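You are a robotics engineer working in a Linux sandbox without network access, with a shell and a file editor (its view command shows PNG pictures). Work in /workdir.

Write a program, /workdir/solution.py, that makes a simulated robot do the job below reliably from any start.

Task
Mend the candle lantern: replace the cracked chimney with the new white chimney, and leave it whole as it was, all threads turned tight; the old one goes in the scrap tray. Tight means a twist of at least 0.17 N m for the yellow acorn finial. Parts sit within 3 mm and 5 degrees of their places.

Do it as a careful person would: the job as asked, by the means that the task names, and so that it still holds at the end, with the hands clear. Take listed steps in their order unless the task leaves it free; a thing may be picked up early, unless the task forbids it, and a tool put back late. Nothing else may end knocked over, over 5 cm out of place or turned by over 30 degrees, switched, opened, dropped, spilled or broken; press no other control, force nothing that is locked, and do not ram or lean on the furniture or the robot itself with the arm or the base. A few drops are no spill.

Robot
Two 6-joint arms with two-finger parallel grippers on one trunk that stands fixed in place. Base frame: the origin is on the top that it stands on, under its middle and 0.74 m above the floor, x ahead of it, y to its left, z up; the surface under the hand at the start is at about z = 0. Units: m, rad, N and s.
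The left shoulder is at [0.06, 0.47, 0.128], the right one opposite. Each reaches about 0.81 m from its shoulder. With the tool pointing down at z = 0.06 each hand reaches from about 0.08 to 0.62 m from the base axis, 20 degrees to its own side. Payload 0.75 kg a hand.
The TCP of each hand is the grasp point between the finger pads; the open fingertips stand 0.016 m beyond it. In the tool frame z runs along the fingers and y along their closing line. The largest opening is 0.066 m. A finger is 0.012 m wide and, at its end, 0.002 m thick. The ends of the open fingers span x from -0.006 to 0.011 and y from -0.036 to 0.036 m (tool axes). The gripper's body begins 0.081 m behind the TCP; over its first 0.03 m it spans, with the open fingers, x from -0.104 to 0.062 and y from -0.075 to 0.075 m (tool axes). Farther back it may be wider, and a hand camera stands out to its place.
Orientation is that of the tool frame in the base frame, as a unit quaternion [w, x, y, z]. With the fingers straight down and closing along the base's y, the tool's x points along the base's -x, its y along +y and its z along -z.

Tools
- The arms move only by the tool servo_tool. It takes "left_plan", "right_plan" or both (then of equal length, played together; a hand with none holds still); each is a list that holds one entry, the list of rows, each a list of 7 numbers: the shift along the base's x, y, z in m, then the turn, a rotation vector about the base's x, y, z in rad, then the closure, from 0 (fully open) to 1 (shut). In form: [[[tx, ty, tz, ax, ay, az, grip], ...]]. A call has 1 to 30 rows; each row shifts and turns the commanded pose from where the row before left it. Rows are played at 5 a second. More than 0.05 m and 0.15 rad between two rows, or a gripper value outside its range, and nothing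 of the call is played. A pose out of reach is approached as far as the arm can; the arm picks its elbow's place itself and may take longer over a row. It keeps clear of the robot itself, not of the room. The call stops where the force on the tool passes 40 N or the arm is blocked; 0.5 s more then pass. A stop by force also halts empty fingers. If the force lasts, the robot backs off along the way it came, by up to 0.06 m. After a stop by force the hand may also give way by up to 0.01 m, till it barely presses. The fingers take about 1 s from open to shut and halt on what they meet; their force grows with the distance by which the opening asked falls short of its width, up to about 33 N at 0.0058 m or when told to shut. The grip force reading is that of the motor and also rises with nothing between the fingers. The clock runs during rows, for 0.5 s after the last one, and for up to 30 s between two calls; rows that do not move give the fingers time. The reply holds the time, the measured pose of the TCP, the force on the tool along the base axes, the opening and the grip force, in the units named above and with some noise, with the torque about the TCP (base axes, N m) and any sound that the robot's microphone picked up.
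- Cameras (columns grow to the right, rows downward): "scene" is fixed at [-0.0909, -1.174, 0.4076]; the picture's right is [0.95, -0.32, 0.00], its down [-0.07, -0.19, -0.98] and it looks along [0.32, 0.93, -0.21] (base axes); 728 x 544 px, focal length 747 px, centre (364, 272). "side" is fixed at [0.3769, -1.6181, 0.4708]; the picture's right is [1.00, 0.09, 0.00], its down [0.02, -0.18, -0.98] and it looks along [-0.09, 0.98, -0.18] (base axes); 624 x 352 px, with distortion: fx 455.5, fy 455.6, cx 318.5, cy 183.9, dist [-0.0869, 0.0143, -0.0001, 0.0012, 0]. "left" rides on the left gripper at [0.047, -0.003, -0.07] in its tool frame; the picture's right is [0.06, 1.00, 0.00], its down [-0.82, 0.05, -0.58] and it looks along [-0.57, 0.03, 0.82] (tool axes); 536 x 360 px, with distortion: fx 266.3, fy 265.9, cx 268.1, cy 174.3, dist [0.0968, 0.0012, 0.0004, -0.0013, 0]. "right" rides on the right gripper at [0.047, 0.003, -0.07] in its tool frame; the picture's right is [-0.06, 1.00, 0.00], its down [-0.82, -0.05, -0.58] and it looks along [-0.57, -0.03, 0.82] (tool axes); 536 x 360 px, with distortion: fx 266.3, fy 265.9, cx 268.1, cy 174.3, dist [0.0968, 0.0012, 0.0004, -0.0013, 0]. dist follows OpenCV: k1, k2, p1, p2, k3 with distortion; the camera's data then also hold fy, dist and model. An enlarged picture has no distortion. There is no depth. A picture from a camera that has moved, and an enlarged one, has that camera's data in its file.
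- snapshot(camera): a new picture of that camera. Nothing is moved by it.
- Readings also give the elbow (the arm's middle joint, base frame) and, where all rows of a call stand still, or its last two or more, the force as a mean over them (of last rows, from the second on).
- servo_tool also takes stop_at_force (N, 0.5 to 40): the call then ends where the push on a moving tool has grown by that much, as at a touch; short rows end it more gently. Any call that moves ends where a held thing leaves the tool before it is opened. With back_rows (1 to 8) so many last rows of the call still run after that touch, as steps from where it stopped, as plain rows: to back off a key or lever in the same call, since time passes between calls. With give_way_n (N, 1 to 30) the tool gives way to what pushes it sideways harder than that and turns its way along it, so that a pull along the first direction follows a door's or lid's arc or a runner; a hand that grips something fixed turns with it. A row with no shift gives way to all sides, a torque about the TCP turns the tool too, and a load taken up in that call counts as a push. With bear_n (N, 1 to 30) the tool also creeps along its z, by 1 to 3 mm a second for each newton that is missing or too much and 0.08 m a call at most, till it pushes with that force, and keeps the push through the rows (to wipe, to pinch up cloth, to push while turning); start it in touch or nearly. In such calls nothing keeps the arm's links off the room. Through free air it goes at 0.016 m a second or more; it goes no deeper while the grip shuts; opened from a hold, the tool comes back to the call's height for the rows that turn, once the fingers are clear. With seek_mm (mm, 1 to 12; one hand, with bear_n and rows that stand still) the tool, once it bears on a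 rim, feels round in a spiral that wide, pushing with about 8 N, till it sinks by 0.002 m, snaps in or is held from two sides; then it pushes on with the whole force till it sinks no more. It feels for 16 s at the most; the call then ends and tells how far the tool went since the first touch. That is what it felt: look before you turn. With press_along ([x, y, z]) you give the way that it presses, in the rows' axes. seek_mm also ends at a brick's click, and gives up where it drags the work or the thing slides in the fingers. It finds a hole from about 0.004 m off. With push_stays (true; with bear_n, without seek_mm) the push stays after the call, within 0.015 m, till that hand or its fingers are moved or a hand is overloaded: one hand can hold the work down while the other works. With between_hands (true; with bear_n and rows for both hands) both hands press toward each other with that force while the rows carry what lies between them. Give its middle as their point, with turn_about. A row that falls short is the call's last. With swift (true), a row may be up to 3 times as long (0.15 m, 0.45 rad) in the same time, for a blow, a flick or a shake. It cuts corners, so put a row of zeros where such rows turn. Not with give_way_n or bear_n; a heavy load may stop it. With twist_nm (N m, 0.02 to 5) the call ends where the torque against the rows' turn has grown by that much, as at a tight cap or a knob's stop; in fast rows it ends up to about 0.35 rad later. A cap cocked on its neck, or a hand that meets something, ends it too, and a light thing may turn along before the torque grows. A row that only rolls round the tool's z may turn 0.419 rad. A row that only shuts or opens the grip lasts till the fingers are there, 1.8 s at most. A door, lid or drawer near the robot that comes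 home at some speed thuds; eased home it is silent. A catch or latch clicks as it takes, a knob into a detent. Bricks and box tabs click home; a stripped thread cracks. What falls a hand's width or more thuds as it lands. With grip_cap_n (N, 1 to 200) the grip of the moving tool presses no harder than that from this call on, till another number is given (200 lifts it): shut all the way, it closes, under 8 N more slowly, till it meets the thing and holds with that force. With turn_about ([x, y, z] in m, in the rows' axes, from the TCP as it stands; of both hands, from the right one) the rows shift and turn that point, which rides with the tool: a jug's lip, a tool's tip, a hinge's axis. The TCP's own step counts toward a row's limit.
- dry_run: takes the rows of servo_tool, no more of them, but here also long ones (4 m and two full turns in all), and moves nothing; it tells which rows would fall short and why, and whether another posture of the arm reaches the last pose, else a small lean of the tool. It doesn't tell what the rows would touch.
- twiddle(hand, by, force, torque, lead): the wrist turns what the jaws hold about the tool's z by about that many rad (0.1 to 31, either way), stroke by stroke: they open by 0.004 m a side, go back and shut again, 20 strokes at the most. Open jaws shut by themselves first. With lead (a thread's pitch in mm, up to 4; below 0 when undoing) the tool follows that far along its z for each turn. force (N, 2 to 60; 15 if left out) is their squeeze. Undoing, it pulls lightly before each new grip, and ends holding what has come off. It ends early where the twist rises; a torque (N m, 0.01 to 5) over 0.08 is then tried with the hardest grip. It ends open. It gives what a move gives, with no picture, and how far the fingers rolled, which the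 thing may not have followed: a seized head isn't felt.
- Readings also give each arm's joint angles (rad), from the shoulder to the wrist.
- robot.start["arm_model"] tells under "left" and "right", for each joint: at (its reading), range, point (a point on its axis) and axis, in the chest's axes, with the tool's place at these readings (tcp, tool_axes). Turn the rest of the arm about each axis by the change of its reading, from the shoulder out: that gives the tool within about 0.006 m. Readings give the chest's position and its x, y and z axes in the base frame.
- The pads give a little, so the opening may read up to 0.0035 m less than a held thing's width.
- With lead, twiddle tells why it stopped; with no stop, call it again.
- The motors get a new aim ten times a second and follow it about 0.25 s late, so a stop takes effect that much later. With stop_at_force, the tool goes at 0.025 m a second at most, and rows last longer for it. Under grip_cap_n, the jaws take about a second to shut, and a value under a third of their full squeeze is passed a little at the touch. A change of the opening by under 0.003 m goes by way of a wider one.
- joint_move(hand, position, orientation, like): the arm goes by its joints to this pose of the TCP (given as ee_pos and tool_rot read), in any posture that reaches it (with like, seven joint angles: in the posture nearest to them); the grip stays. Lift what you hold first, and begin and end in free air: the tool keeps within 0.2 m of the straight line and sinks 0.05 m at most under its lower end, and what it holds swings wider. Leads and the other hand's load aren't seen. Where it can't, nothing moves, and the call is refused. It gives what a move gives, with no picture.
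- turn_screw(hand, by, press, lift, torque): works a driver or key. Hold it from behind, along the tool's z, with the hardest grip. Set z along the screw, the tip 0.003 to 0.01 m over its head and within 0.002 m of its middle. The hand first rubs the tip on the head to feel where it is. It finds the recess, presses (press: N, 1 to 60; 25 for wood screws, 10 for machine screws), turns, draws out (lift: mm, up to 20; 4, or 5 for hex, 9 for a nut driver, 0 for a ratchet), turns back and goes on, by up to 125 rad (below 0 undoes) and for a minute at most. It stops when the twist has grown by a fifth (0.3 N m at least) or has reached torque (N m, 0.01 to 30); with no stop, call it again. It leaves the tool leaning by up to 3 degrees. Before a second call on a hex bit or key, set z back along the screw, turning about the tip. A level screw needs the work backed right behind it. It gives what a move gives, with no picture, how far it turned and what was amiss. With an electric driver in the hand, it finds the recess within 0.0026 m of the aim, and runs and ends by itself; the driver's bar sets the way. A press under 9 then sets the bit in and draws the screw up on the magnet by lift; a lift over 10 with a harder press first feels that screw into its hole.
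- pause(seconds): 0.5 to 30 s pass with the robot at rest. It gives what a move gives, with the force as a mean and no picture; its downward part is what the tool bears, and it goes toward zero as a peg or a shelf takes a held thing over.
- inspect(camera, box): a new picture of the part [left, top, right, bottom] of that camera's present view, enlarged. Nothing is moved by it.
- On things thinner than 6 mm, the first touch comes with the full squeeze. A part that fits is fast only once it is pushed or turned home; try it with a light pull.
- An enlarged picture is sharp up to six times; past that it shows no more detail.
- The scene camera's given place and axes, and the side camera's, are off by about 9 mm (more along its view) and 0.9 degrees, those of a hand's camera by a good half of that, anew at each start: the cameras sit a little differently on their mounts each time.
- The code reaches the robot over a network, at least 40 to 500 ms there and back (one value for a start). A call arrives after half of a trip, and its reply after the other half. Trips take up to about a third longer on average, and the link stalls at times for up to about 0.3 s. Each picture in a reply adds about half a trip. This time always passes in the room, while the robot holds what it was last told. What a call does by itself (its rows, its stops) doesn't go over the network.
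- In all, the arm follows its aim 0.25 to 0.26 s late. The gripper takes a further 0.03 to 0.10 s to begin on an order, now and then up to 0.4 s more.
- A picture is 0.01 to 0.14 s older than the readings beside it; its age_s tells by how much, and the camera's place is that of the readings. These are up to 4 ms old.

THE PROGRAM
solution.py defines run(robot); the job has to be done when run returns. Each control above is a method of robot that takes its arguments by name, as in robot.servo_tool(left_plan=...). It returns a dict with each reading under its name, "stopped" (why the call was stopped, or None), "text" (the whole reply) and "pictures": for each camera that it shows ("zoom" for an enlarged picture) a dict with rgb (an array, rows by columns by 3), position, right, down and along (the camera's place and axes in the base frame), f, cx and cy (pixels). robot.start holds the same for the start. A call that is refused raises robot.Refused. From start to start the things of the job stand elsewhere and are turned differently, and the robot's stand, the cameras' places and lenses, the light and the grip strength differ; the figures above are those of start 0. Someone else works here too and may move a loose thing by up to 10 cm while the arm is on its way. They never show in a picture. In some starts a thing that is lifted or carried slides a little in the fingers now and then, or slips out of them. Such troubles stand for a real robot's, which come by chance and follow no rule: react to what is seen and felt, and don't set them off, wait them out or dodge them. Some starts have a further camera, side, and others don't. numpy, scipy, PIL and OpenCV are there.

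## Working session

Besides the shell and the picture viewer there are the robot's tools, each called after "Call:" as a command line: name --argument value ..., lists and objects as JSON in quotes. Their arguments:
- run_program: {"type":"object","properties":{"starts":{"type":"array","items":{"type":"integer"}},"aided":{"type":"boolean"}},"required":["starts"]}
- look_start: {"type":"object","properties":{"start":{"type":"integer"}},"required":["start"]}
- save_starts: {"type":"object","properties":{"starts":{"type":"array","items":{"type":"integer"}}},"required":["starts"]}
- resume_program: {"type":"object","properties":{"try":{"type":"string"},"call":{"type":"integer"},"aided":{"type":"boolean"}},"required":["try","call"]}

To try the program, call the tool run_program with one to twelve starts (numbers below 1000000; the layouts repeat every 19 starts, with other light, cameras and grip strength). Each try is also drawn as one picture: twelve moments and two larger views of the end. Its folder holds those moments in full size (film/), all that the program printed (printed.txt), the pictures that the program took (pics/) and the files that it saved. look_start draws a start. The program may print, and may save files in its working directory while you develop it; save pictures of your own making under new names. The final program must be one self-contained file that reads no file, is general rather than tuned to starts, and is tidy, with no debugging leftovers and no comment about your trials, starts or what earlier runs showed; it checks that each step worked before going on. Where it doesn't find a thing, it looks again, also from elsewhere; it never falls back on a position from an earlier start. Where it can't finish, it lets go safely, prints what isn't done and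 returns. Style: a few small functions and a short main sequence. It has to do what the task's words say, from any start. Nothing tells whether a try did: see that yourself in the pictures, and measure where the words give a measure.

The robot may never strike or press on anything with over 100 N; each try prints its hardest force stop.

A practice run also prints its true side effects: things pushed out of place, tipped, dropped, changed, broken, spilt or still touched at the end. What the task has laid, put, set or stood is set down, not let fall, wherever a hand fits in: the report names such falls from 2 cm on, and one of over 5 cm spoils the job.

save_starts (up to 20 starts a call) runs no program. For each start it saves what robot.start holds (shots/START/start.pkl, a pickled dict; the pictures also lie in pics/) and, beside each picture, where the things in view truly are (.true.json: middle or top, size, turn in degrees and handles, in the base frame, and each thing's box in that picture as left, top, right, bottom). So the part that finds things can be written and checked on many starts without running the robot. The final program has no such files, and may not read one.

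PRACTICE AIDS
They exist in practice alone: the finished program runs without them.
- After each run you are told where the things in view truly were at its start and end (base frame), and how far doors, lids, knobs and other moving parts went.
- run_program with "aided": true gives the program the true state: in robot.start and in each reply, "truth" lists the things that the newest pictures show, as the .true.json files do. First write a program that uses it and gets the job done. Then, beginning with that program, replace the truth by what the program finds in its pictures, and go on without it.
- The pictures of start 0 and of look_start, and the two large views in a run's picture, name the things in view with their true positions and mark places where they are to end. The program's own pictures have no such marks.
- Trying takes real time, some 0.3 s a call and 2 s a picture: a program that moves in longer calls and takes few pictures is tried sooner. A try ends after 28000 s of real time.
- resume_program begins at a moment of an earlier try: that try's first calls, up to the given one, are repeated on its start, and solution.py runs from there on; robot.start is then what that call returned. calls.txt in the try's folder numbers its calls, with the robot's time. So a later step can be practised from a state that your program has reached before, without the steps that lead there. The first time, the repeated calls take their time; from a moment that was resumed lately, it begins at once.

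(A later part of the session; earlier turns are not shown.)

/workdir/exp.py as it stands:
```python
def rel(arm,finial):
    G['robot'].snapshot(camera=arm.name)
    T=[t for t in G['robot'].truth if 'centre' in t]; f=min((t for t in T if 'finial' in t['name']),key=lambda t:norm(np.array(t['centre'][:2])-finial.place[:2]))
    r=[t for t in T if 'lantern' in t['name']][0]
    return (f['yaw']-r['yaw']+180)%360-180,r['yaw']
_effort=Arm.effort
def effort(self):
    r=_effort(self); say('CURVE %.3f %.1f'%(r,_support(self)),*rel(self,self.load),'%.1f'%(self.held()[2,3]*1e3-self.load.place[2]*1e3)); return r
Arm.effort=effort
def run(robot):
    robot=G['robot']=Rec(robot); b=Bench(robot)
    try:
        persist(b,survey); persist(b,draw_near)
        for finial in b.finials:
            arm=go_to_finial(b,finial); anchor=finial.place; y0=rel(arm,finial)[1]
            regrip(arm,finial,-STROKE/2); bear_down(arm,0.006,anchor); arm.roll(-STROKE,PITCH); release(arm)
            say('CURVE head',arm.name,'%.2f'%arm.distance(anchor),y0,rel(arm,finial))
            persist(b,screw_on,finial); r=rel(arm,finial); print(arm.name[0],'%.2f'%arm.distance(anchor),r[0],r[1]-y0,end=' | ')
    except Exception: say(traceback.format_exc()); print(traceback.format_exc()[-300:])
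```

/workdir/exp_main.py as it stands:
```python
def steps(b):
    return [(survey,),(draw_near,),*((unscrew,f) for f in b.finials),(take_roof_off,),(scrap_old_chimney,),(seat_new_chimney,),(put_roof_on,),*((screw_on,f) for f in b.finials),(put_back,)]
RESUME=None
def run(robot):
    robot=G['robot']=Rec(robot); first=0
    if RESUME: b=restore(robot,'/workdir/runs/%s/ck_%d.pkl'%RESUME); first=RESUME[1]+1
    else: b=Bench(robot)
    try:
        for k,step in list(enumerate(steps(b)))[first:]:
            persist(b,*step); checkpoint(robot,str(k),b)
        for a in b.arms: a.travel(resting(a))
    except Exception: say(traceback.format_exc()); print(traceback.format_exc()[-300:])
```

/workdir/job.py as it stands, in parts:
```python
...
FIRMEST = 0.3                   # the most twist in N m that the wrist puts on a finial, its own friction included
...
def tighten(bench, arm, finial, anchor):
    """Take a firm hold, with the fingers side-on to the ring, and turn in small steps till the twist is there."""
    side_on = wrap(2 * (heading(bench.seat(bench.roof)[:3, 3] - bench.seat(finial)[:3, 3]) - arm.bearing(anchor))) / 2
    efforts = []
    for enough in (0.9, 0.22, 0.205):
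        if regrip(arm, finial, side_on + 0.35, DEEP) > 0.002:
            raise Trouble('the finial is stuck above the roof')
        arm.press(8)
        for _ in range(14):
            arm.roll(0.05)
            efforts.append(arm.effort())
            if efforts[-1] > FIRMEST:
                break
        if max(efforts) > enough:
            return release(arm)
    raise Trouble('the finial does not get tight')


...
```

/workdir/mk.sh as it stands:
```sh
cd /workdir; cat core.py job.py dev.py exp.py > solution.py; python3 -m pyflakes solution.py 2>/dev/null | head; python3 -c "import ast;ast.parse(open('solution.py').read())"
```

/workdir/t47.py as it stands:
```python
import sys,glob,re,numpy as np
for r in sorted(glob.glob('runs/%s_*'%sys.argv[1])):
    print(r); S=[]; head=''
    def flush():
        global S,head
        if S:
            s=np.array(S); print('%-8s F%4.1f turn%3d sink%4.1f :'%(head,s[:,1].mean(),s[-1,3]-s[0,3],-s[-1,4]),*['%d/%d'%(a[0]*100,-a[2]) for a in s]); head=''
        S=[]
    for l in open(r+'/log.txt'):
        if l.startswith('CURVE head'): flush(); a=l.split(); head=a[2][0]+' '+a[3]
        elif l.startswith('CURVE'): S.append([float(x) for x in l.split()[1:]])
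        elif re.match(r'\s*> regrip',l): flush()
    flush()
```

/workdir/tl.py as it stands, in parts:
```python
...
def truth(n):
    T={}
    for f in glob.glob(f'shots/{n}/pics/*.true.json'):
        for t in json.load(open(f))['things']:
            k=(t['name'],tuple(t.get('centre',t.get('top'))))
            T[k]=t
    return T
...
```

Call:
run_program --starts '[60,63,64,68]' --aided true

```text
start 60: the program ran to its end; ended at 813 s after 633 calls; force stops 0; side effects: none; picture: runs/043_start60/film.png
truly, at the start (base frame, m): black candle lantern middle [0.224, 0.009, 0.084], turned -80.0 degrees; white chimney middle [0.38, 0.114, 0.062], turned 176.0 degrees; round lantern roof middle [0.224, 0.009, 0.189], turned -80.0 degrees; yellow acorn finial middle [0.285, 0.02, 0.175], turned -80.0 degrees; yellow acorn finial middle [0.184, 0.056, 0.175], turned -80.0 degrees; yellow acorn finial middle [0.203, -0.05, 0.175], turned -80.0 degrees; cracked chimney middle [0.224, 0.009, 0.086], turned -80.0 degrees; scrap tray top [0.325, -0.29, 0.004], turned -90.0 degrees; black sheep head middle [0.26, 0.242, 0.041], turned -90.0 degrees; wooden crow middle [0.35, 0.224, 0.041], turned -90.0 degrees; scrap tray middle [0.325, -0.29, 0.015], turned -90.0 degrees; leaflet middle [0.591, 0.033, 0.133], turned -87.0 degrees; red drilled plinth middle [0.335, 0.4, 0.02], turned -90.0 degrees
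truly, at the end (base frame, m): black candle lantern middle [0.219, 0.015, 0.084], turned -86.0 degrees; white chimney middle [0.38, 0.114, 0.062], turned 176.0 degrees; round lantern roof middle [0.219, 0.015, 0.189], turned -86.0 degrees; yellow acorn finial middle [0.281, 0.019, 0.175], turned -106.0 degrees; yellow acorn finial middle [0.184, 0.066, 0.175], turned -105.0 degrees; yellow acorn finial middle [0.192, -0.041, 0.175], turned -107.0 degrees; cracked chimney middle [0.219, 0.015, 0.086], turned -86.0 degrees; scrap tray top [0.325, -0.29, 0.004], turned -90.0 degrees; black dowel leg middle [0.301, 0.564, 0.048], turned -90.0 degrees; black dowel leg middle [0.249, 0.564, 0.048], turned -90.0 degrees; red drilled plinth middle [0.335, 0.4, 0.02], turned -90.0 degrees; black dowel leg middle [0.301, 0.616, 0.048], turned -90.0 degrees; black dowel leg middle [0.249, 0.616, 0.048], turned -90.0 degrees; woolly sheep body middle [0.405, 0.595, 0.03], turned -90.0 degrees; black sheep head middle [0.26, 0.242, 0.041], turned -90.0 degrees; wooden crow middle [0.35, 0.224, 0.041], turned -90.0 degrees
l 0.50 -20.0 -3.0 | l 0.42 -19.0 -2.0 | r 0.45 -21.0 -1.0 |

start 63: the program ran to its end; ended at 1024 s after 763 calls; force stops 0; side effects: none; picture: runs/043_start63/film.png
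truly, at the start (base frame, m): black candle lantern middle [0.182, -0.002, 0.084], turned -114.0 degrees; white chimney middle [0.362, 0.114, 0.062], turned -107.0 degrees; round lantern roof middle [0.182, -0.002, 0.189], turned -114.0 degrees; yellow acorn finial middle [0.238, -0.027, 0.175], turned -114.0 degrees; yellow acorn finial middle [0.175, 0.06, 0.175], turned -114.0 degrees; yellow acorn finial middle [0.132, -0.038, 0.175], turned -114.0 degrees; cracked chimney middle [0.182, -0.002, 0.086], turned -114.0 degrees; scrap tray top [0.26, -0.249, 0.004], turned -144.0 degrees; finished sample sheep middle [0.515, 0.42, 0.097], turned -102.0 degrees; woolly sheep body middle [0.355, 0.595, 0.03], turned -90.0 degrees; black dowel leg middle [0.251, 0.564, 0.048], turned -90.0 degrees; red drilled plinth middle [0.285, 0.4, 0.02], turned -90.0 degrees; scrap tray middle [0.26, -0.249, 0.015], turned -144.0 degrees; leaflet middle [0.532, -0.072, 0.133], turned -89.0 degrees; black dowel leg middle [0.251, 0.616, 0.048], turned -90.0 degrees; black dowel leg middle [0.199, 0.564, 0.048], turned -90.0 degrees
truly, at the end (base frame, m): black candle lantern middle [0.179, -0.005, 0.084], turned -122.0 degrees; white chimney middle [0.362, 0.114, 0.062], turned -107.0 degrees; round lantern roof middle [0.179, -0.005, 0.189], turned -122.0 degrees; yellow acorn finial middle [0.231, -0.038, 0.175], turned -145.0 degrees; yellow acorn finial middle [0.181, 0.057, 0.175], turned -146.0 degrees; yellow acorn finial middle [0.124, -0.034, 0.175], turned -143.0 degrees; cracked chimney middle [0.179, -0.005, 0.086], turned -122.0 degrees; scrap tray top [0.26, -0.249, 0.004], turned -144.0 degrees; black dowel leg middle [0.251, 0.564, 0.048], turned -90.0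 degrees; black dowel leg middle [0.199, 0.564, 0.048], turned -90.0 degrees; red drilled plinth middle [0.285, 0.4, 0.02], turned -90.0 degrees; black dowel leg middle [0.251, 0.616, 0.048], turned -90.0 degrees; woolly sheep body middle [0.355, 0.595, 0.03], turned -90.0 degrees; black dowel leg middle [0.199, 0.616, 0.048], turned -90.0 degrees; finished sample sheep middle [0.515, 0.42, 0.097], turned -102.0 degrees; black sheep head middle [0.21, 0.242, 0.041], turned -90.0 degrees
r 0.47 -23.0 -5.0 | l 0.43 -24.0 -2.0 | r 0.44 -21.0 -1.0 |

start 64: the program ran to its end; ended at 1161 s after 781 calls; force stops 0; side effects: none; picture: runs/043_start64/film.png
truly, at the start (base frame, m): black candle lantern middle [0.382, -0.128, 0.084], turned -108.0 degrees; white chimney middle [0.216, -0.233, 0.062], turned -7.0 degrees; round lantern roof middle [0.382, -0.128, 0.189], turned -108.0 degrees; yellow acorn finial middle [0.441, -0.147, 0.175], turned -108.0 degrees; yellow acorn finial middle [0.37, -0.067, 0.175], turned -108.0 degrees; yellow acorn finial middle [0.336, -0.169, 0.175], turned -108.0 degrees; cracked chimney middle [0.382, -0.128, 0.086], turned -108.0 degrees; scrap tray top [0.325, -0.39, 0.004], turned -90.0 degrees; black dowel leg middle [0.301, 0.464, 0.048], turned -90.0 degrees; woolly sheep body middle [0.405, 0.495, 0.03], turned -90.0 degrees; black dowel leg middle [0.301, 0.516, 0.048], turned -90.0 degrees; black dowel leg middle [0.249, 0.464, 0.048], turned -90.0 degrees; black dowel leg middle [0.249, 0.516, 0.048], turned -90.0 degrees; scrap tray middle [0.325, -0.39, 0.015], turned -90.0 degrees; finished sample sheep middle [0.565, 0.32, 0.097], turned -102.0 degrees; red drilled plinth middle [0.335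, 0.3, 0.02], turned -90.0 degrees
truly, at the end (base frame, m): black candle lantern middle [0.367, -0.129, 0.084], turned -117.0 degrees; white chimney middle [0.216, -0.233, 0.062], turned -7.0 degrees; round lantern roof middle [0.367, -0.129, 0.189], turned -117.0 degrees; yellow acorn finial middle [0.422, -0.157, 0.175], turned -137.0 degrees; yellow acorn finial middle [0.363, -0.067, 0.175], turned -138.0 degrees; yellow acorn finial middle [0.315, -0.163, 0.175], turned -139.0 degrees; cracked chimney middle [0.366, -0.129, 0.086], turned -117.0 degrees; scrap tray top [0.325, -0.39, 0.004], turned -90.0 degrees; black dowel leg middle [0.301, 0.464, 0.048], turned -90.0 degrees; black dowel leg middle [0.249, 0.464, 0.048], turned -90.0 degrees; black dowel leg middle [0.301, 0.516, 0.048], turned -90.0 degrees; black dowel leg middle [0.249, 0.516, 0.048], turned -90.0 degrees; woolly sheep body middle [0.405, 0.495, 0.03], turned -90.0 degrees; red drilled plinth middle [0.335, 0.3, 0.02], turned -90.0 degrees; scrap tray middle [0.325, -0.39, 0.015], turned -90.0 degrees; leaflet middle [0.618, -0.216, 0.133], turned -90.0 degrees
r 0.50 -21.0 -8.0 | r 0.52 -21.0 2.0 | r 0.41 -22.0 -3.0 |

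start 68: the program ran to its end; ended at 1110 s after 792 calls; force stops 0; side effects: none; picture: runs/043_start68/film.png
truly, at the start (base frame, m): black candle lantern middle [0.192, 0.007, 0.084], turned -99.0 degrees; white chimney middle [0.402, -0.21, 0.062], turned -94.0 degrees; round lantern roof middle [0.192, 0.007, 0.189], turned -99.0 degrees; yellow acorn finial middle [0.253, -0.002, 0.175], turned -99.0 degrees; yellow acorn finial middle [0.169, 0.065, 0.175], turned -99.0 degrees; yellow acorn finial middle [0.153, -0.041, 0.175], turned -99.0 degrees; cracked chimney middle [0.192, 0.007, 0.086], turned -99.0 degrees; scrap tray top [0.265, -0.217, 0.004], turned 172.0 degrees; black sheep head middle [0.26, 0.192, 0.041], turned -90.0 degrees; wooden crow middle [0.35, 0.174, 0.041], turned -90.0 degrees; scrap tray middle [0.265, -0.217, 0.015], turned 172.0 degrees; red drilled plinth middle [0.335, 0.35, 0.02], turned -90.0 degrees; leaflet middle [0.614, -0.21, 0.133], turned -86.0 degrees
truly, at the end (base frame, m): black candle lantern middle [0.188, 0.007, 0.084], turned -108.0 degrees; white chimney middle [0.402, -0.21, 0.062], turned -94.0 degrees; round lantern roof middle [0.188, 0.007, 0.189], turned -108.0 degrees; yellow acorn finial middle [0.247, -0.012, 0.175], turned -131.0 degrees; yellow acorn finial middle [0.175, 0.068, 0.175], turned -129.0 degrees; yellow acorn finial middle [0.141, -0.034, 0.175], turned -129.0 degrees; cracked chimney middle [0.188, 0.007, 0.086], turned -108.0 degrees; scrap tray top [0.265, -0.217, 0.004], turned 172.0 degrees; black dowel leg middle [0.301, 0.514, 0.048], turned -90.0 degrees; black dowel leg middle [0.249, 0.514, 0.048], turned -90.0 degrees; black dowel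 leg middle [0.301, 0.566, 0.048], turned -90.0 degrees; black dowel leg middle [0.249, 0.566, 0.048], turned -90.0 degrees; woolly sheep body middle [0.405, 0.545, 0.03], turned -90.0 degrees; red drilled plinth middle [0.335, 0.35, 0.02], turned -90.0 degrees; black sheep head middle [0.26, 0.192, 0.041], turned -90.0 degrees; scrap tray middle [0.265, -0.217, 0.015], turned 172.0 degrees
r 0.51 -23.0 -7.0 | l 0.42 -20.0 -2.0 | r 0.45 -21.0 0.0 |
```

```bash
cd /workdir && python3 t47.py 043
```

```text
runs/043_start60
l 0.50   F 9.2 turn -3 sink 2.4 : -4/2 7/2 10/3 13/5 15/8 19/10 21/12 25/13 27/15 28/17 26/18 28/19 21/18 23/19
         F 8.9 turn -2 sink 0.8 : 28/20 30/20
l 0.42   F10.4 turn -1 sink 1.9 : 6/-1 9/0 10/3 10/5 16/7 17/9 19/11 19/13 26/14 26/16 29/17 27/17 24/18 25/18
         F12.3 turn  0 sink 0.2 : 31/19
r 0.45   F11.3 turn -1 sink 2.3 : 8/0 7/2 12/4 13/6 15/8 16/10 21/12 21/13 24/15 26/15 25/16 25/16 11/17 16/17
         F10.0 turn -2 sink 3.5 : 24/18 21/18 19/18 15/18 13/18 11/18 -2/18 8/18 15/18 18/19 26/19 29/19 28/20 26/21
runs/043_start63
r 0.47   F 8.2 turn -2 sink 1.7 : 6/-1 7/2 9/4 14/6 14/8 17/10 18/11 22/13 26/15 30/17 28/18 28/19 25/19 23/19
         F 9.4 turn -1 sink 1.8 : 22/20 27/21 26/21 27/21 27/22 7/22 11/22 13/22 16/22 22/22 14/22 38/23
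l 0.43   F10.2 turn -1 sink 2.3 : 11/8 7/8 0/8 7/8 15/9 17/10 19/12 24/14 26/16 29/17 27/18 28/19 20/19 26/20
         F 9.6 turn -1 sink 3.0 : 27/21 26/22 25/21 21/22 18/22 16/22 12/22 7/23 -1/22 4/22 18/23 27/23 33/24
r 0.44   F11.0 turn -1 sink 2.7 : 0/6 3/6 8/6 12/7 12/8 17/10 20/12 22/13 25/15 24/16 24/17 20/17 4/17 16/18
         F 9.8 turn -1 sink 3.2 : 21/18 16/18 16/18 16/18 10/18 -2/18 6/18 12/18 17/19 21/19 24/19 25/20 22/20 5/20
runs/043_start64
r 0.50   F 8.9 turn -1 sink 1.6 : -1/1 3/1 7/2 9/4 13/6 12/8 16/9 18/11 19/13 21/13 22/14 20/15 2/15 17/16
         F 8.9 turn -3 sink 2.6 : 24/16 24/17 22/17 19/18 16/18 13/18 11/19 3/18 3/18 12/18 21/19 26/19 28/20 26/21
r 0.52   F 8.9 turn -2 sink 2.0 : 1/3 6/4 10/5 14/7 13/9 17/10 18/11 19/13 21/14 21/15 22/16 6/15 16/16 10/16
         F 7.2 turn -1 sink 2.6 : 24/17 23/17 18/18 19/18 14/19 3/19 2/18 7/18 17/19 20/19 25/19 25/20 27/21 18/21
r 0.41   F11.4 turn -1 sink 1.9 : 6/-1 7/2 8/4 12/6 13/8 15/10 16/11 21/13 23/14 26/16 23/17 20/18 23/18 6/18
         F10.5 turn -1 sink 2.1 : 21/18 24/19 24/20 24/20 19/21 5/21 12/21 12/21 14/21 20/22 25/21 15/22 0/22 22/22
runs/043_start68
r 0.51   F10.1 turn -2 sink 2.9 : 8/5 3/5 -1/5 9/5 14/7 15/8 15/10 19/12 23/14 28/16 29/16 27/17 23/18 22/19
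         F 6.8 turn -2 sink 2.6 : 26/19 28/20 28/21 25/22 24/21 19/22 18/22 14/22 7/22 0/22 10/22 19/22 22/23 29/23
l 0.42   F10.9 turn -1 sink 2.9 : 4/1 6/2 10/4 12/5 12/7 14/9 18/11 20/13 21/14 25/15 23/15 22/16 5/16 15/16
         F 9.6 turn -2 sink 3.0 : 20/18 23/17 21/18 19/18 10/18 11/18 5/18 1/18 10/18 19/19 24/19 27/19 31/20
r 0.45   F10.1 turn -1 sink 1.6 : 5/2 8/3 13/5 11/7 15/8 17/9 17/11 20/12 21/13 24/14 19/15 4/15 22/16 16/16
         F 8.6 turn -1 sink 2.3 : 19/17 19/17 17/18 15/18 13/18 0/18 5/18 11/18 17/17 24/18 27/19 29/20 25/21 24/21
```

```bash
cd /workdir && python3 - <<'P'
j=open('job.py').read()
j=j.replace("for enough in (0.9, 0.22, 0.205):","for enough in (FIRMEST, 0.22, 0.205):")
open('job.py','w').write(j)
P
cat > t50.py <<'P'
import sys,glob,ast,re,numpy as np
for r in sorted(sum((glob.glob('runs/%s_*'%p) for p in sys.argv[1:]),[])):
    L=[];F=None
    for l in open(r+'/truth.txt'):
        T=ast.literal_eval(l[l.index('['):]); x=[t for t in T if t[0]=='black candle lantern']
        if x: L.append(x[0])
    y=np.array([t[3] for t in L]); p=np.array([t[1] for t in L])
    tr=[l.strip() for l in open(r+'/printed.txt')]
    print(r[5:],'dyaw %d (range %d..%d) shift %.0f'%(y[-1]-y[0],y.min()-y[0],y.max()-y[0],1e3*np.linalg.norm((p[-1]-p[0])[:2])),tr)
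P
python3 t50.py 037; cp exp_main.py exp.py; sed -i 's/(put_back,)\]/(put_back,),(last_look,)]/' exp.py exp_main.py; sh mk.sh; sed -n '/^def tighten/,/^# ---/p' job.py
```

```text
037_start56 dyaw 1 (range -1..5) shift 7 ['screw_on: the finial did not go on its stud']
037_start57 dyaw 0 (range -1..3) shift 47 ['seat_new_chimney: the lantern is not where it was', 'seat_new_chimney: the lantern is not where it was', 'screw_on: the finial is not where it was', 'put_back: the left arm did not get through a move: stopped in row 4 (left hand): the force on the tool passed its limit at 40 N (the readings are from after the stop); the commanded pose is now the measured one']
037_start58 dyaw -1 (range -2..4) shift 2 ['put_roof_on: the roof is not where it was']
037_start59 dyaw -5 (range -6..1) shift 9 []
037_start60 dyaw 1 (range 0..5) shift 16 []
037_start61 dyaw 1 (range -2..3) shift 9 []
037_start68 dyaw -2 (range -2..4) shift 3 ['scrap_old_chimney: the cracked chimney slipped from the right hand', 'screw_on: the finial did not go on its stud']
037_start69 dyaw 4 (range 0..8) shift 3 ['survey: the left camera does not show its fingers clearly', 'seat_new_chimney: the white chimney has slid in the fingers']
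037_start70 dyaw -6 (range -6..2) shift 9 ['screw_on: the finial did not go on its stud']
037_start71 dyaw 5 (range 0..9) shift 6 []
def tighten(bench, arm, finial, anchor):
    """Take a firm hold, with the fingers side-on to the ring, and turn in small steps till the twist is there."""
    side_on = wrap(2 * (heading(bench.seat(bench.roof)[:3, 3] - bench.seat(finial)[:3, 3]) - arm.bearing(anchor))) / 2
    efforts = []
    for enough in (FIRMEST, 0.22, 0.205):
        if regrip(arm, finial, side_on + 0.35, DEEP) > 0.002:
            raise Trouble('the finial is stuck above the roof')
        arm.press(8)
        for _ in range(14):
            arm.roll(0.05)
            efforts.append(arm.effort())
            if efforts[-1] > FIRMEST:
                break
        if max(efforts) > enough:
            return release(arm)
    raise Trouble('the finial does not get tight')


# ---------------------------------------------------------------- roof and chimneys
```

Call:
run_program --starts '[76,77,78,79,80,81,82,83,84,85]' --aided true

```text
start 76: the program ran to its end; ended at 2572 s after 1252 calls; force stops 0; side effects: none; picture: runs/044_start76/film.png
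truly, at the start (base frame, m): black candle lantern middle [0.345, 0.047, 0.084], turned -99.0 degrees; white chimney middle [0.312, -0.142, 0.062], turned -135.0 degrees; round lantern roof middle [0.345, 0.047, 0.189], turned -99.0 degrees; yellow acorn finial middle [0.406, 0.037, 0.175], turned -99.0 degrees; yellow acorn finial middle [0.323, 0.105, 0.175], turned -99.0 degrees; yellow acorn finial middle [0.306, -0.001, 0.175], turned -99.0 degrees; cracked chimney middle [0.345, 0.047, 0.086], turned -99.0 degrees; scrap tray top [0.275, -0.29, 0.004], turned -90.0 degrees; wooden crow middle [0.3, 0.224, 0.041], turned -90.0 degrees; black sheep head middle [0.21, 0.242, 0.041], turned -90.0 degrees; scrap tray middle [0.275, -0.29, 0.015], turned -90.0 degrees; leaflet middle [0.583, -0.06, 0.133], turned -90.0 degrees; red drilled plinth middle [0.285, 0.4, 0.02], turned -90.0 degrees
truly, at the end (base frame, m): black candle lantern middle [0.326, 0.092, 0.084], turned -110.0 degrees; white chimney middle [0.327, 0.093, 0.086], turned -135.0 degrees; round lantern roof middle [0.326, 0.092, 0.189], turned -110.0 degrees; yellow acorn finial middle [0.384, 0.071, 0.175], turned 32.0 degrees; yellow acorn finial middle [0.154, -0.036, 0.016], turned -124.0 degrees; yellow acorn finial middle [0.132, 0.04, 0.016], turned -123.0 degrees; cracked chimney middle [0.276, -0.288, 0.066], turned -111.0 degrees; scrap tray top [0.275, -0.29, 0.004], turned -90.0 degrees; black sheep head middle [0.21, 0.242, 0.041], turned -90.0 degrees; scrap tray middle [0.275, -0.29, 0.015], turned -90.0 degrees; wooden crow middle [0.3, 0.224, 0.041], turned -90.0 degrees
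screw_on: the finial did not go on its stud
screw_on: the finial did not go on its stud
screw_on: a stud is not to be seen
screw_on: a stud is not to be seen
screw_on: a stud is not to be seen
screw_on: a stud is not to be seen
screw_on: a stud is not to be seen
screw_on: a stud is not to be seen
screw_on: a stud is not to be seen
                                                   ~~~~~~~~~~^^^^^^^^^^^^^^^^^^^^
  File "solution.py", line 1367, in g
    try: r=f(*a,**k)
           ~^^^^^^^^
  File "solution.py", line 1147, in sight_stud
    raise Trouble('a stud is not to be seen')
<run_path>.Trouble: a stud is not to be seen

start 77: the program ran to its end; ended at 2418 s after 1299 calls; force stops 0; side effects: none; picture: runs/044_start77/film.png
truly, at the start (base frame, m): black candle lantern middle [0.337, 0.063, 0.084], turned -99.0 degrees; white chimney middle [0.144, 0.006, 0.062], turned 163.0 degrees; round lantern roof middle [0.337, 0.063, 0.189], turned -99.0 degrees; yellow acorn finial middle [0.398, 0.053, 0.175], turned -99.0 degrees; yellow acorn finial middle [0.315, 0.121, 0.175], turned -99.0 degrees; yellow acorn finial middle [0.297, 0.015, 0.175], turned -99.0 degrees; cracked chimney middle [0.337, 0.063, 0.086], turned -99.0 degrees; scrap tray top [0.275, -0.29, 0.004], turned -90.0 degrees; wooden crow middle [0.3, 0.224, 0.041], turned -90.0 degrees; black sheep head middle [0.21, 0.242, 0.041], turned -90.0 degrees; leaflet middle [0.555, -0.051, 0.133], turned -87.0 degrees; scrap tray middle [0.275, -0.29, 0.015], turned -90.0 degrees; red drilled plinth middle [0.285, 0.4, 0.02], turned -90.0 degrees
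truly, at the end (base frame, m): black candle lantern middle [0.338, 0.061, 0.084], turned -99.0 degrees; white chimney middle [0.339, 0.06, 0.086], turned -171.0 degrees; round lantern roof middle [0.337, 0.06, 0.189], turned -99.0 degrees; yellow acorn finial middle [0.399, 0.051, 0.175], turned 47.0 degrees; yellow acorn finial middle [0.316, 0.119, 0.175], turned 90.0 degrees; yellow acorn finial middle [0.299, 0.013, 0.175], turned 83.0 degrees; cracked chimney middle [0.276, -0.287, 0.066], turned -107.0 degrees; scrap tray top [0.275, -0.29, 0.004], turned -90.0 degrees; black dowel leg middle [0.251, 0.564, 0.048], turned -90.0 degrees; red drilled plinth middle [0.285, 0.4, 0.02], turned -90.0 degrees; black dowel leg middle [0.199, 0.564, 0.048], turned -90.0 degrees; black dowel leg middle [0.251, 0.616, 0.048], turned -90.0 degrees; woolly sheep body middle [0.355, 0.595, 0.03], turned -90.0 degrees; finished sample sheep middle [0.515, 0.42, 0.097], turned -102.0 degrees; black dowel leg middle [0.199, 0.616, 0.048], turned -90.0 degrees; scrap tray middle [0.275, -0.29, 0.015], turned -90.0 degrees

start 78: the program ran to its end; ended at 2397 s after 1443 calls; force stops 0; side effects: none; picture: runs/044_start78/film.png
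truly, at the start (base frame, m): black candle lantern middle [0.234, -0.001, 0.084], turned -72.0 degrees; white chimney middle [0.386, 0.05, 0.062], turned 11.0 degrees; round lantern roof middle [0.234, -0.001, 0.189], turned -72.0 degrees; yellow acorn finial middle [0.293, 0.019, 0.175], turned -72.0 degrees; yellow acorn finial middle [0.188, 0.041, 0.175], turned -72.0 degrees; yellow acorn finial middle [0.221, -0.061, 0.175], turned -72.0 degrees; cracked chimney middle [0.234, -0.001, 0.086], turned -72.0 degrees; scrap tray top [0.325, -0.34, 0.004], turned -90.0 degrees; black sheep head middle [0.26, 0.192, 0.041], turned -90.0 degrees; wooden crow middle [0.35, 0.174, 0.041], turned -90.0 degrees; scrap tray middle [0.325, -0.34, 0.015], turned -90.0 degrees; leaflet middle [0.601, -0.105, 0.133], turned -94.0 degrees; red drilled plinth middle [0.335, 0.35, 0.02], turned -90.0 degrees
truly, at the end (base frame, m): black candle lantern middle [0.253, 0.008, 0.084], turned -88.0 degrees; white chimney middle [0.253, 0.007, 0.086], turned -20.0 degrees; round lantern roof middle [0.252, 0.008, 0.189], turned -88.0 degrees; yellow acorn finial middle [0.315, 0.01, 0.175], turned 39.0 degrees; yellow acorn finial middle [0.22, 0.06, 0.175], turned 50.0 degrees; yellow acorn finial middle [0.224, -0.047, 0.175], turned 40.0 degrees; cracked chimney middle [0.325, -0.34, 0.066], turned -123.0 degrees; scrap tray top [0.325, -0.34, 0.004], turned -90.0 degrees; black dowel leg middle [0.301, 0.514, 0.048], turned -90.0 degrees; black dowel leg middle [0.301, 0.566, 0.048], turned -90.0 degrees; woolly sheep body middle [0.405, 0.545, 0.03], turned -90.0 degrees; red drilled plinth middle [0.335, 0.35, 0.02], turned -90.0 degrees; scrap tray middle [0.325,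 -0.34, 0.015], turned -90.0 degrees; finished sample sheep middle [0.565, 0.37, 0.097], turned -102.0 degrees; black sheep head middle [0.26, 0.192, 0.041], turned -90.0 degrees; wooden crow middle [0.35, 0.174, 0.041], turned -90.0 degrees
screw_on: the finial did not go on its stud

start 79: the program ran to its end; ended at 2573 s after 1466 calls; force stops 0; side effects: none; picture: runs/044_start79/film.png
truly, at the start (base frame, m): black candle lantern middle [0.224, 0.009, 0.084], turned -80.0 degrees; white chimney middle [0.38, 0.114, 0.062], turned 176.0 degrees; round lantern roof middle [0.224, 0.009, 0.189], turned -80.0 degrees; yellow acorn finial middle [0.285, 0.02, 0.175], turned -80.0 degrees; yellow acorn finial middle [0.184, 0.056, 0.175], turned -80.0 degrees; yellow acorn finial middle [0.203, -0.05, 0.175], turned -80.0 degrees; cracked chimney middle [0.224, 0.009, 0.086], turned -80.0 degrees; scrap tray top [0.325, -0.29, 0.004], turned -90.0 degrees; black dowel leg middle [0.301, 0.564, 0.048], turned -90.0 degrees; red drilled plinth middle [0.335, 0.4, 0.02], turned -90.0 degrees; woolly sheep body middle [0.405, 0.595, 0.03], turned -90.0 degrees; finished sample sheep middle [0.565, 0.42, 0.097], turned -102.0 degrees; black dowel leg middle [0.301, 0.616, 0.048], turned -90.0 degrees; black dowel leg middle [0.249, 0.564, 0.048], turned -90.0 degrees; scrap tray middle [0.325, -0.29, 0.015], turned -90.0 degrees; black dowel leg middle [0.249, 0.616, 0.048], turned -90.0 degrees
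truly, at the end (base frame, m): black candle lantern middle [0.248, 0.011, 0.084], turned -99.0 degrees; white chimney middle [0.247, 0.011, 0.086], turned 138.0 degrees; round lantern roof middle [0.247, 0.011, 0.189], turned -99.0 degrees; yellow acorn finial middle [0.309, 0.002, 0.175], turned 53.0 degrees; yellow acorn finial middle [0.225, 0.069, 0.175], turned 56.0 degrees; yellow acorn finial middle [0.209, -0.037, 0.175], turned 52.0 degrees; cracked chimney middle [0.325, -0.291, 0.066], turned -115.0 degrees; scrap tray top [0.325, -0.29, 0.004], turned -90.0 degrees; black dowel leg middle [0.301, 0.564, 0.048], turned -90.0 degrees; black dowel leg middle [0.249, 0.564, 0.048], turned -90.0 degrees; red drilled plinth middle [0.335, 0.4, 0.02], turned -90.0 degrees; black dowel leg middle [0.301, 0.616, 0.048], turned -90.0 degrees; black dowel leg middle [0.249, 0.616, 0.048], turned -90.0 degrees; woolly sheep body middle [0.405, 0.595, 0.03], turned -90.0 degrees; scrap tray middle [0.325, -0.29, 0.015], turned -90.0 degrees; black sheep head middle [0.26, 0.242, 0.041], turned -90.0 degrees
screw_on: the finial did not go on its stud
screw_on: the finial did not go on its stud
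screw_on: a stud is not to be seen
screw_on: a stud is not to be seen

start 80: the program ran to its end; ended at 1817 s after 1128 calls; force stops 0; side effects: none; picture: runs/044_start80/film.png
truly, at the start (base frame, m): black candle lantern middle [0.167, -0.039, 0.084], turned -75.0 degrees; white chimney middle [0.182, -0.23, 0.062], turned 163.0 degrees; round lantern roof middle [0.167, -0.039, 0.189], turned -75.0 degrees; yellow acorn finial middle [0.227, -0.023, 0.175], turned -75.0 degrees; yellow acorn finial middle [0.123, 0.005, 0.175], turned -75.0 degrees; yellow acorn finial middle [0.151, -0.099, 0.175], turned -75.0 degrees; cracked chimney middle [0.167, -0.039, 0.086], turned -75.0 degrees; scrap tray top [0.397, -0.143, 0.004], turned 7.0 degrees; black dowel leg middle [0.301, 0.514, 0.048], turned -90.0 degrees; woolly sheep body middle [0.405, 0.545, 0.03], turned -90.0 degrees; black dowel leg middle [0.301, 0.566, 0.048], turned -90.0 degrees; black dowel leg middle [0.249, 0.514, 0.048], turned -90.0 degrees; black dowel leg middle [0.249, 0.566, 0.048], turned -90.0 degrees; red drilled plinth middle [0.335, 0.35, 0.02], turned -90.0 degrees; finished sample sheep middle [0.565, 0.37, 0.097], turned -102.0 degrees; scrap tray middle [0.397, -0.143, 0.015], turned 7.0 degrees
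truly, at the end (base frame, m): black candle lantern middle [0.175, -0.051, 0.084], turned -83.0 degrees; white chimney middle [0.176, -0.05, 0.086], turned 170.0 degrees; round lantern roof middle [0.175, -0.051, 0.189], turned -83.0 degrees; yellow acorn finial middle [0.237, -0.043, 0.175], turned 48.0 degrees; yellow acorn finial middle [0.138, -0.001, 0.175], turned 46.0 degrees; yellow acorn finial middle [0.151, -0.108, 0.175], turned 57.0 degrees; cracked chimney middle [0.394, -0.144, 0.066], turned -105.0 degrees; scrap tray top [0.397, -0.143, 0.004], turned 7.0 degrees; black dowel leg middle [0.301, 0.514, 0.048], turned -90.0 degrees; black dowel leg middle [0.249, 0.514, 0.048], turned -90.0 degrees; black dowel leg middle [0.301, 0.566, 0.048], turned -90.0 degrees; black dowel leg middle [0.249, 0.566, 0.048], turned -90.0 degrees; woolly sheep body middle [0.405, 0.545, 0.03], turned -90.0 degrees; red drilled plinth middle [0.335, 0.35, 0.02], turned -90.0 degrees; finished sample sheep middle [0.565, 0.37, 0.097], turned -102.0 degrees; black sheep head middle [0.26, 0.192, 0.041], turned -90.0 degrees

start 81: the program ran to its end; ended at 2542 s after 1551 calls; force stops 1, the hardest at 44 N; side effects: none; picture: runs/044_start81/film.png
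truly, at the start (base frame, m): black candle lantern middle [0.189, 0.057, 0.084], turned -96.0 degrees; white chimney middle [0.365, 0.063, 0.062], turned -2.0 degrees; round lantern roof middle [0.189, 0.057, 0.189], turned -96.0 degrees; yellow acorn finial middle [0.25, 0.051, 0.175], turned -96.0 degrees; yellow acorn finial middle [0.163, 0.114, 0.175], turned -96.0 degrees; yellow acorn finial middle [0.152, 0.007, 0.175], turned -96.0 degrees; cracked chimney middle [0.189, 0.057, 0.086], turned -96.0 degrees; scrap tray top [0.279, -0.189, 0.004], turned -19.0 degrees; wooden crow middle [0.3, 0.224, 0.041], turned -90.0 degrees; black sheep head middle [0.21, 0.242, 0.041], turned -90.0 degrees; scrap tray middle [0.279, -0.189, 0.015], turned -19.0 degrees; leaflet middle [0.563, -0.01, 0.133], turned -86.0 degrees; red drilled plinth middle [0.285, 0.4, 0.02], turned -90.0 degrees; finished sample sheep middle [0.515, 0.42, 0.097], turned -102.0 degrees
truly, at the end (base frame, m): black candle lantern middle [0.203, 0.046, 0.084], turned -107.0 degrees; white chimney middle [0.203, 0.045, 0.086], turned -37.0 degrees; round lantern roof middle [0.203, 0.046, 0.189], turned -108.0 degrees; yellow acorn finial middle [0.262, 0.028, 0.175], turned 23.0 degrees; yellow acorn finial middle [0.189, 0.106, 0.175], turned 32.0 degrees; yellow acorn finial middle [0.158, 0.003, 0.175], turned 46.0 degrees; cracked chimney middle [0.277, -0.186, 0.066], turned -97.0 degrees; scrap tray top [0.279, -0.189, 0.004], turned -19.0 degrees; black dowel leg middle [0.251, 0.564, 0.048], turned -90.0 degrees; black dowel leg middle [0.199, 0.564, 0.048], turned -90.0 degrees; red drilled plinth middle [0.285, 0.4, 0.02], turned -90.0 degrees; black dowel leg middle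 [0.251, 0.616, 0.048], turned -90.0 degrees; woolly sheep body middle [0.355, 0.595, 0.03], turned -90.0 degrees; black dowel leg middle [0.199, 0.616, 0.048], turned -90.0 degrees; finished sample sheep middle [0.515, 0.42, 0.097], turned -102.0 degrees; wooden crow middle [0.3, 0.224, 0.041], turned -90.0 degrees
screw_on: the left arm did not get through a move: stopped in row 4 (left hand): the force on the tool passed its limit at 44 N (the readings are from after the stop); the commanded pose is now the measured one
screw_on: the finial did not go on its stud
screw_on: the finial did not go on its stud
screw_on: the finial did not go on its stud
screw_on: the finial did not go on its stud

start 82: the program ran to its end; ended at 2160 s after 1250 calls; force stops 0; side effects: none; picture: runs/044_start82/film.png
truly, at the start (base frame, m): black candle lantern middle [0.182, -0.002, 0.084], turned -114.0 degrees; white chimney middle [0.362, 0.114, 0.062], turned -107.0 degrees; round lantern roof middle [0.182, -0.002, 0.189], turned -114.0 degrees; yellow acorn finial middle [0.238, -0.027, 0.175], turned -114.0 degrees; yellow acorn finial middle [0.175, 0.06, 0.175], turned -114.0 degrees; yellow acorn finial middle [0.132, -0.038, 0.175], turned -114.0 degrees; cracked chimney middle [0.182, -0.002, 0.086], turned -114.0 degrees; scrap tray top [0.26, -0.249, 0.004], turned -144.0 degrees; wooden crow middle [0.3, 0.224, 0.041], turned -90.0 degrees; black sheep head middle [0.21, 0.242, 0.041], turned -90.0 degrees; scrap tray middle [0.26, -0.249, 0.015], turned -144.0 degrees; leaflet middle [0.532, -0.072, 0.133], turned -89.0 degrees; red drilled plinth middle [0.285, 0.4, 0.02], turned -90.0 degrees
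truly, at the end (base frame, m): black candle lantern middle [0.191, -0.005, 0.084], turned -121.0 degrees; white chimney middle [0.19, -0.005, 0.086], turned -141.0 degrees; round lantern roof middle [0.191, -0.004, 0.189], turned -121.0 degrees; yellow acorn finial middle [0.244, -0.036, 0.175], turned 9.0 degrees; yellow acorn finial middle [0.191, 0.057, 0.175], turned 26.0 degrees; yellow acorn finial middle [0.136, -0.035, 0.175], turned 31.0 degrees; cracked chimney middle [0.26, -0.249, 0.066], turned -161.0 degrees; scrap tray top [0.26, -0.249, 0.004], turned -144.0 degrees; red drilled plinth middle [0.285, 0.4, 0.02], turned -90.0 degrees; woolly sheep body middle [0.355, 0.595, 0.03], turned -90.0 degrees; finished sample sheep middle [0.515, 0.42, 0.097], turned -102.0 degrees; wooden crow middle [0.3, 0.224, 0.041], turned -90.0 degrees; black sheep head middle [0.21, 0.242, 0.041], turned -90.0 degrees; scrap tray middle [0.26, -0.249, 0.015], turned -144.0 degrees

start 83: the program ran to its end; ended at 2325 s after 1346 calls; force stops 0; side effects: none; picture: runs/044_start83/film.png
truly, at the start (base frame, m): black candle lantern middle [0.382, -0.128, 0.084], turned -108.0 degrees; white chimney middle [0.216, -0.233, 0.062], turned -7.0 degrees; round lantern roof middle [0.382, -0.128, 0.189], turned -108.0 degrees; yellow acorn finial middle [0.441, -0.147, 0.175], turned -108.0 degrees; yellow acorn finial middle [0.37, -0.067, 0.175], turned -108.0 degrees; yellow acorn finial middle [0.336, -0.169, 0.175], turned -108.0 degrees; cracked chimney middle [0.382, -0.128, 0.086], turned -108.0 degrees; scrap tray top [0.325, -0.39, 0.004], turned -90.0 degrees; black dowel leg middle [0.301, 0.464, 0.048], turned -90.0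 degrees; woolly sheep body middle [0.405, 0.495, 0.03], turned -90.0 degrees; black dowel leg middle [0.301, 0.516, 0.048], turned -90.0 degrees; black dowel leg middle [0.249, 0.464, 0.048], turned -90.0 degrees; black dowel leg middle [0.249, 0.516, 0.048], turned -90.0 degrees; scrap tray middle [0.325, -0.39, 0.015], turned -90.0 degrees; finished sample sheep middle [0.565, 0.32, 0.097], turned -102.0 degrees; red drilled plinth middle [0.335, 0.3, 0.02], turned -90.0 degrees
truly, at the end (base frame, m): black candle lantern middle [0.374, -0.119, 0.084], turned -124.0 degrees; white chimney middle [0.374, -0.118, 0.086], turned -35.0 degrees; round lantern roof middle [0.374, -0.119, 0.189], turned -124.0 degrees; yellow acorn finial middle [0.425, -0.154, 0.175], turned 3.0 degrees; yellow acorn finial middle [0.378, -0.057, 0.175], turned 25.0 degrees; yellow acorn finial middle [0.318, -0.146, 0.175], turned 24.0 degrees; cracked chimney middle [0.324, -0.39, 0.066], turned -132.0 degrees; scrap tray top [0.325, -0.39, 0.004], turned -90.0 degrees; black dowel leg middle [0.301, 0.464, 0.048], turned -90.0 degrees; black dowel leg middle [0.249, 0.464, 0.048], turned -90.0 degrees; black dowel leg middle [0.301, 0.516, 0.048], turned -90.0 degrees; black dowel leg middle [0.249, 0.516, 0.048], turned -90.0 degrees; woolly sheep body middle [0.405, 0.495, 0.03], turned -90.0 degrees; scrap tray middle [0.325, -0.39, 0.015], turned -90.0 degrees; red drilled plinth middle [0.335, 0.3, 0.02], turned -90.0 degrees; finished sample sheep middle [0.565, 0.32, 0.097], turned -102.0 degrees
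screw_on: a stud is not to be seen

start 84: the program ran to its end; ended at 2106 s after 1294 calls; force stops 0; side effects: none; picture: runs/044_start84/film.png
truly, at the start (base frame, m): black candle lantern middle [0.287, 0.051, 0.084], turned -91.0 degrees; white chimney middle [0.243, -0.145, 0.062], turned 176.0 degrees; round lantern roof middle [0.287, 0.051, 0.189], turned -91.0 degrees; yellow acorn finial middle [0.349, 0.05, 0.175], turned -91.0 degrees; yellow acorn finial middle [0.256, 0.105, 0.175], turned -91.0 degrees; yellow acorn finial middle [0.255, -0.003, 0.175], turned -91.0 degrees; cracked chimney middle [0.287, 0.051, 0.086], turned -91.0 degrees; scrap tray top [0.275, -0.29, 0.004], turned -90.0 degrees; wooden crow middle [0.3, 0.224, 0.041], turned -90.0 degrees; black sheep head middle [0.21, 0.242, 0.041], turned -90.0 degrees; scrap tray middle [0.275, -0.29, 0.015], turned -90.0 degrees; leaflet middle [0.546, -0.167, 0.133], turned -99.0 degrees; red drilled plinth middle [0.285, 0.4, 0.02], turned -90.0 degrees
truly, at the end (base frame, m): black candle lantern middle [0.299, 0.056, 0.084], turned -102.0 degrees; white chimney middle [0.298, 0.056, 0.086], turned 168.0 degrees; round lantern roof middle [0.298, 0.056, 0.189], turned -102.0 degrees; yellow acorn finial middle [0.359, 0.043, 0.175], turned 33.0 degrees; yellow acorn finial middle [0.28, 0.115, 0.175], turned 35.0 degrees; yellow acorn finial middle [0.257, 0.01, 0.175], turned 38.0 degrees; cracked chimney middle [0.276, -0.289, 0.066], turned -108.0 degrees; scrap tray top [0.275, -0.29, 0.004], turned -90.0 degrees; red drilled plinth middle [0.285, 0.4, 0.02], turned -90.0 degrees; woolly sheep body middle [0.355, 0.595, 0.03], turned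 -90.0 degrees; finished sample sheep middle [0.515, 0.42, 0.097], turned -102.0 degrees; scrap tray middle [0.275, -0.29, 0.015], turned -90.0 degrees; wooden crow middle [0.3, 0.224, 0.041], turned -90.0 degrees; black sheep head middle [0.21, 0.242, 0.041], turned -90.0 degrees; leaflet middle [0.546, -0.167, 0.133], turned -99.0 degrees

start 85: the program ran to its end; ended at 3078 s after 1728 calls; force stops 0; side effects: none; picture: runs/044_start85/film.png
truly, at the start (base frame, m): black candle lantern middle [0.266, 0.038, 0.084], turned -13.0 degrees; white chimney middle [0.337, -0.137, 0.062], turned 66.0 degrees; round lantern roof middle [0.266, 0.038, 0.189], turned -13.0 degrees; yellow acorn finial middle [0.28, 0.099, 0.175], turned -13.0 degrees; yellow acorn finial middle [0.206, 0.02, 0.175], turned -13.0 degrees; yellow acorn finial middle [0.311, -0.004, 0.175], turned -13.0 degrees; cracked chimney middle [0.266, 0.038, 0.086], turned -13.0 degrees; scrap tray top [0.275, -0.29, 0.004], turned -90.0 degrees; wooden crow middle [0.3, 0.224, 0.041], turned -90.0 degrees; black sheep head middle [0.21, 0.242, 0.041], turned -90.0 degrees; scrap tray middle [0.275, -0.29, 0.015], turned -90.0 degrees; leaflet middle [0.564, -0.136, 0.133], turned -86.0 degrees; red drilled plinth middle [0.285, 0.4, 0.02], turned -90.0 degrees
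truly, at the end (base frame, m): black candle lantern middle [0.27, 0.038, 0.084], turned -13.0 degrees; white chimney middle [0.27, 0.038, 0.086], turned 79.0 degrees; round lantern roof middle [0.27, 0.038, 0.189], turned -13.0 degrees; yellow acorn finial middle [0.284, 0.099, 0.175], turned 128.0 degrees; yellow acorn finial middle [0.211, 0.02, 0.175], turned 124.0 degrees; yellow acorn finial middle [0.315, -0.004, 0.175], turned 135.0 degrees; cracked chimney middle [0.274, -0.29, 0.066], turned -50.0 degrees; scrap tray top [0.275, -0.29, 0.004], turned -90.0 degrees; red drilled plinth middle [0.285, 0.4, 0.02], turned -90.0 degrees; black dowel leg middle [0.251, 0.616, 0.048], turned -90.0 degrees; woolly sheep body middle [0.355, 0.595, 0.03], turned -90.0 degrees; black dowel leg middle [0.199, 0.616, 0.048], turned -90.0 degrees; finished sample sheep middle [0.515, 0.42, 0.097], turned -102.0 degrees; scrap tray middle [0.275, -0.29, 0.015], turned -90.0 degrees; wooden crow middle [0.3, 0.224, 0.041], turned -90.0 degrees; black sheep head middle [0.21, 0.242, 0.041], turned -90.0 degrees
put_roof_on: the roof is not where it was
screw_on: the finial did not go on its stud
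screw_on: the finial did not go on its stud
screw_on: the finial did not go on its stud
screw_on: the finial did not go on its stud
```

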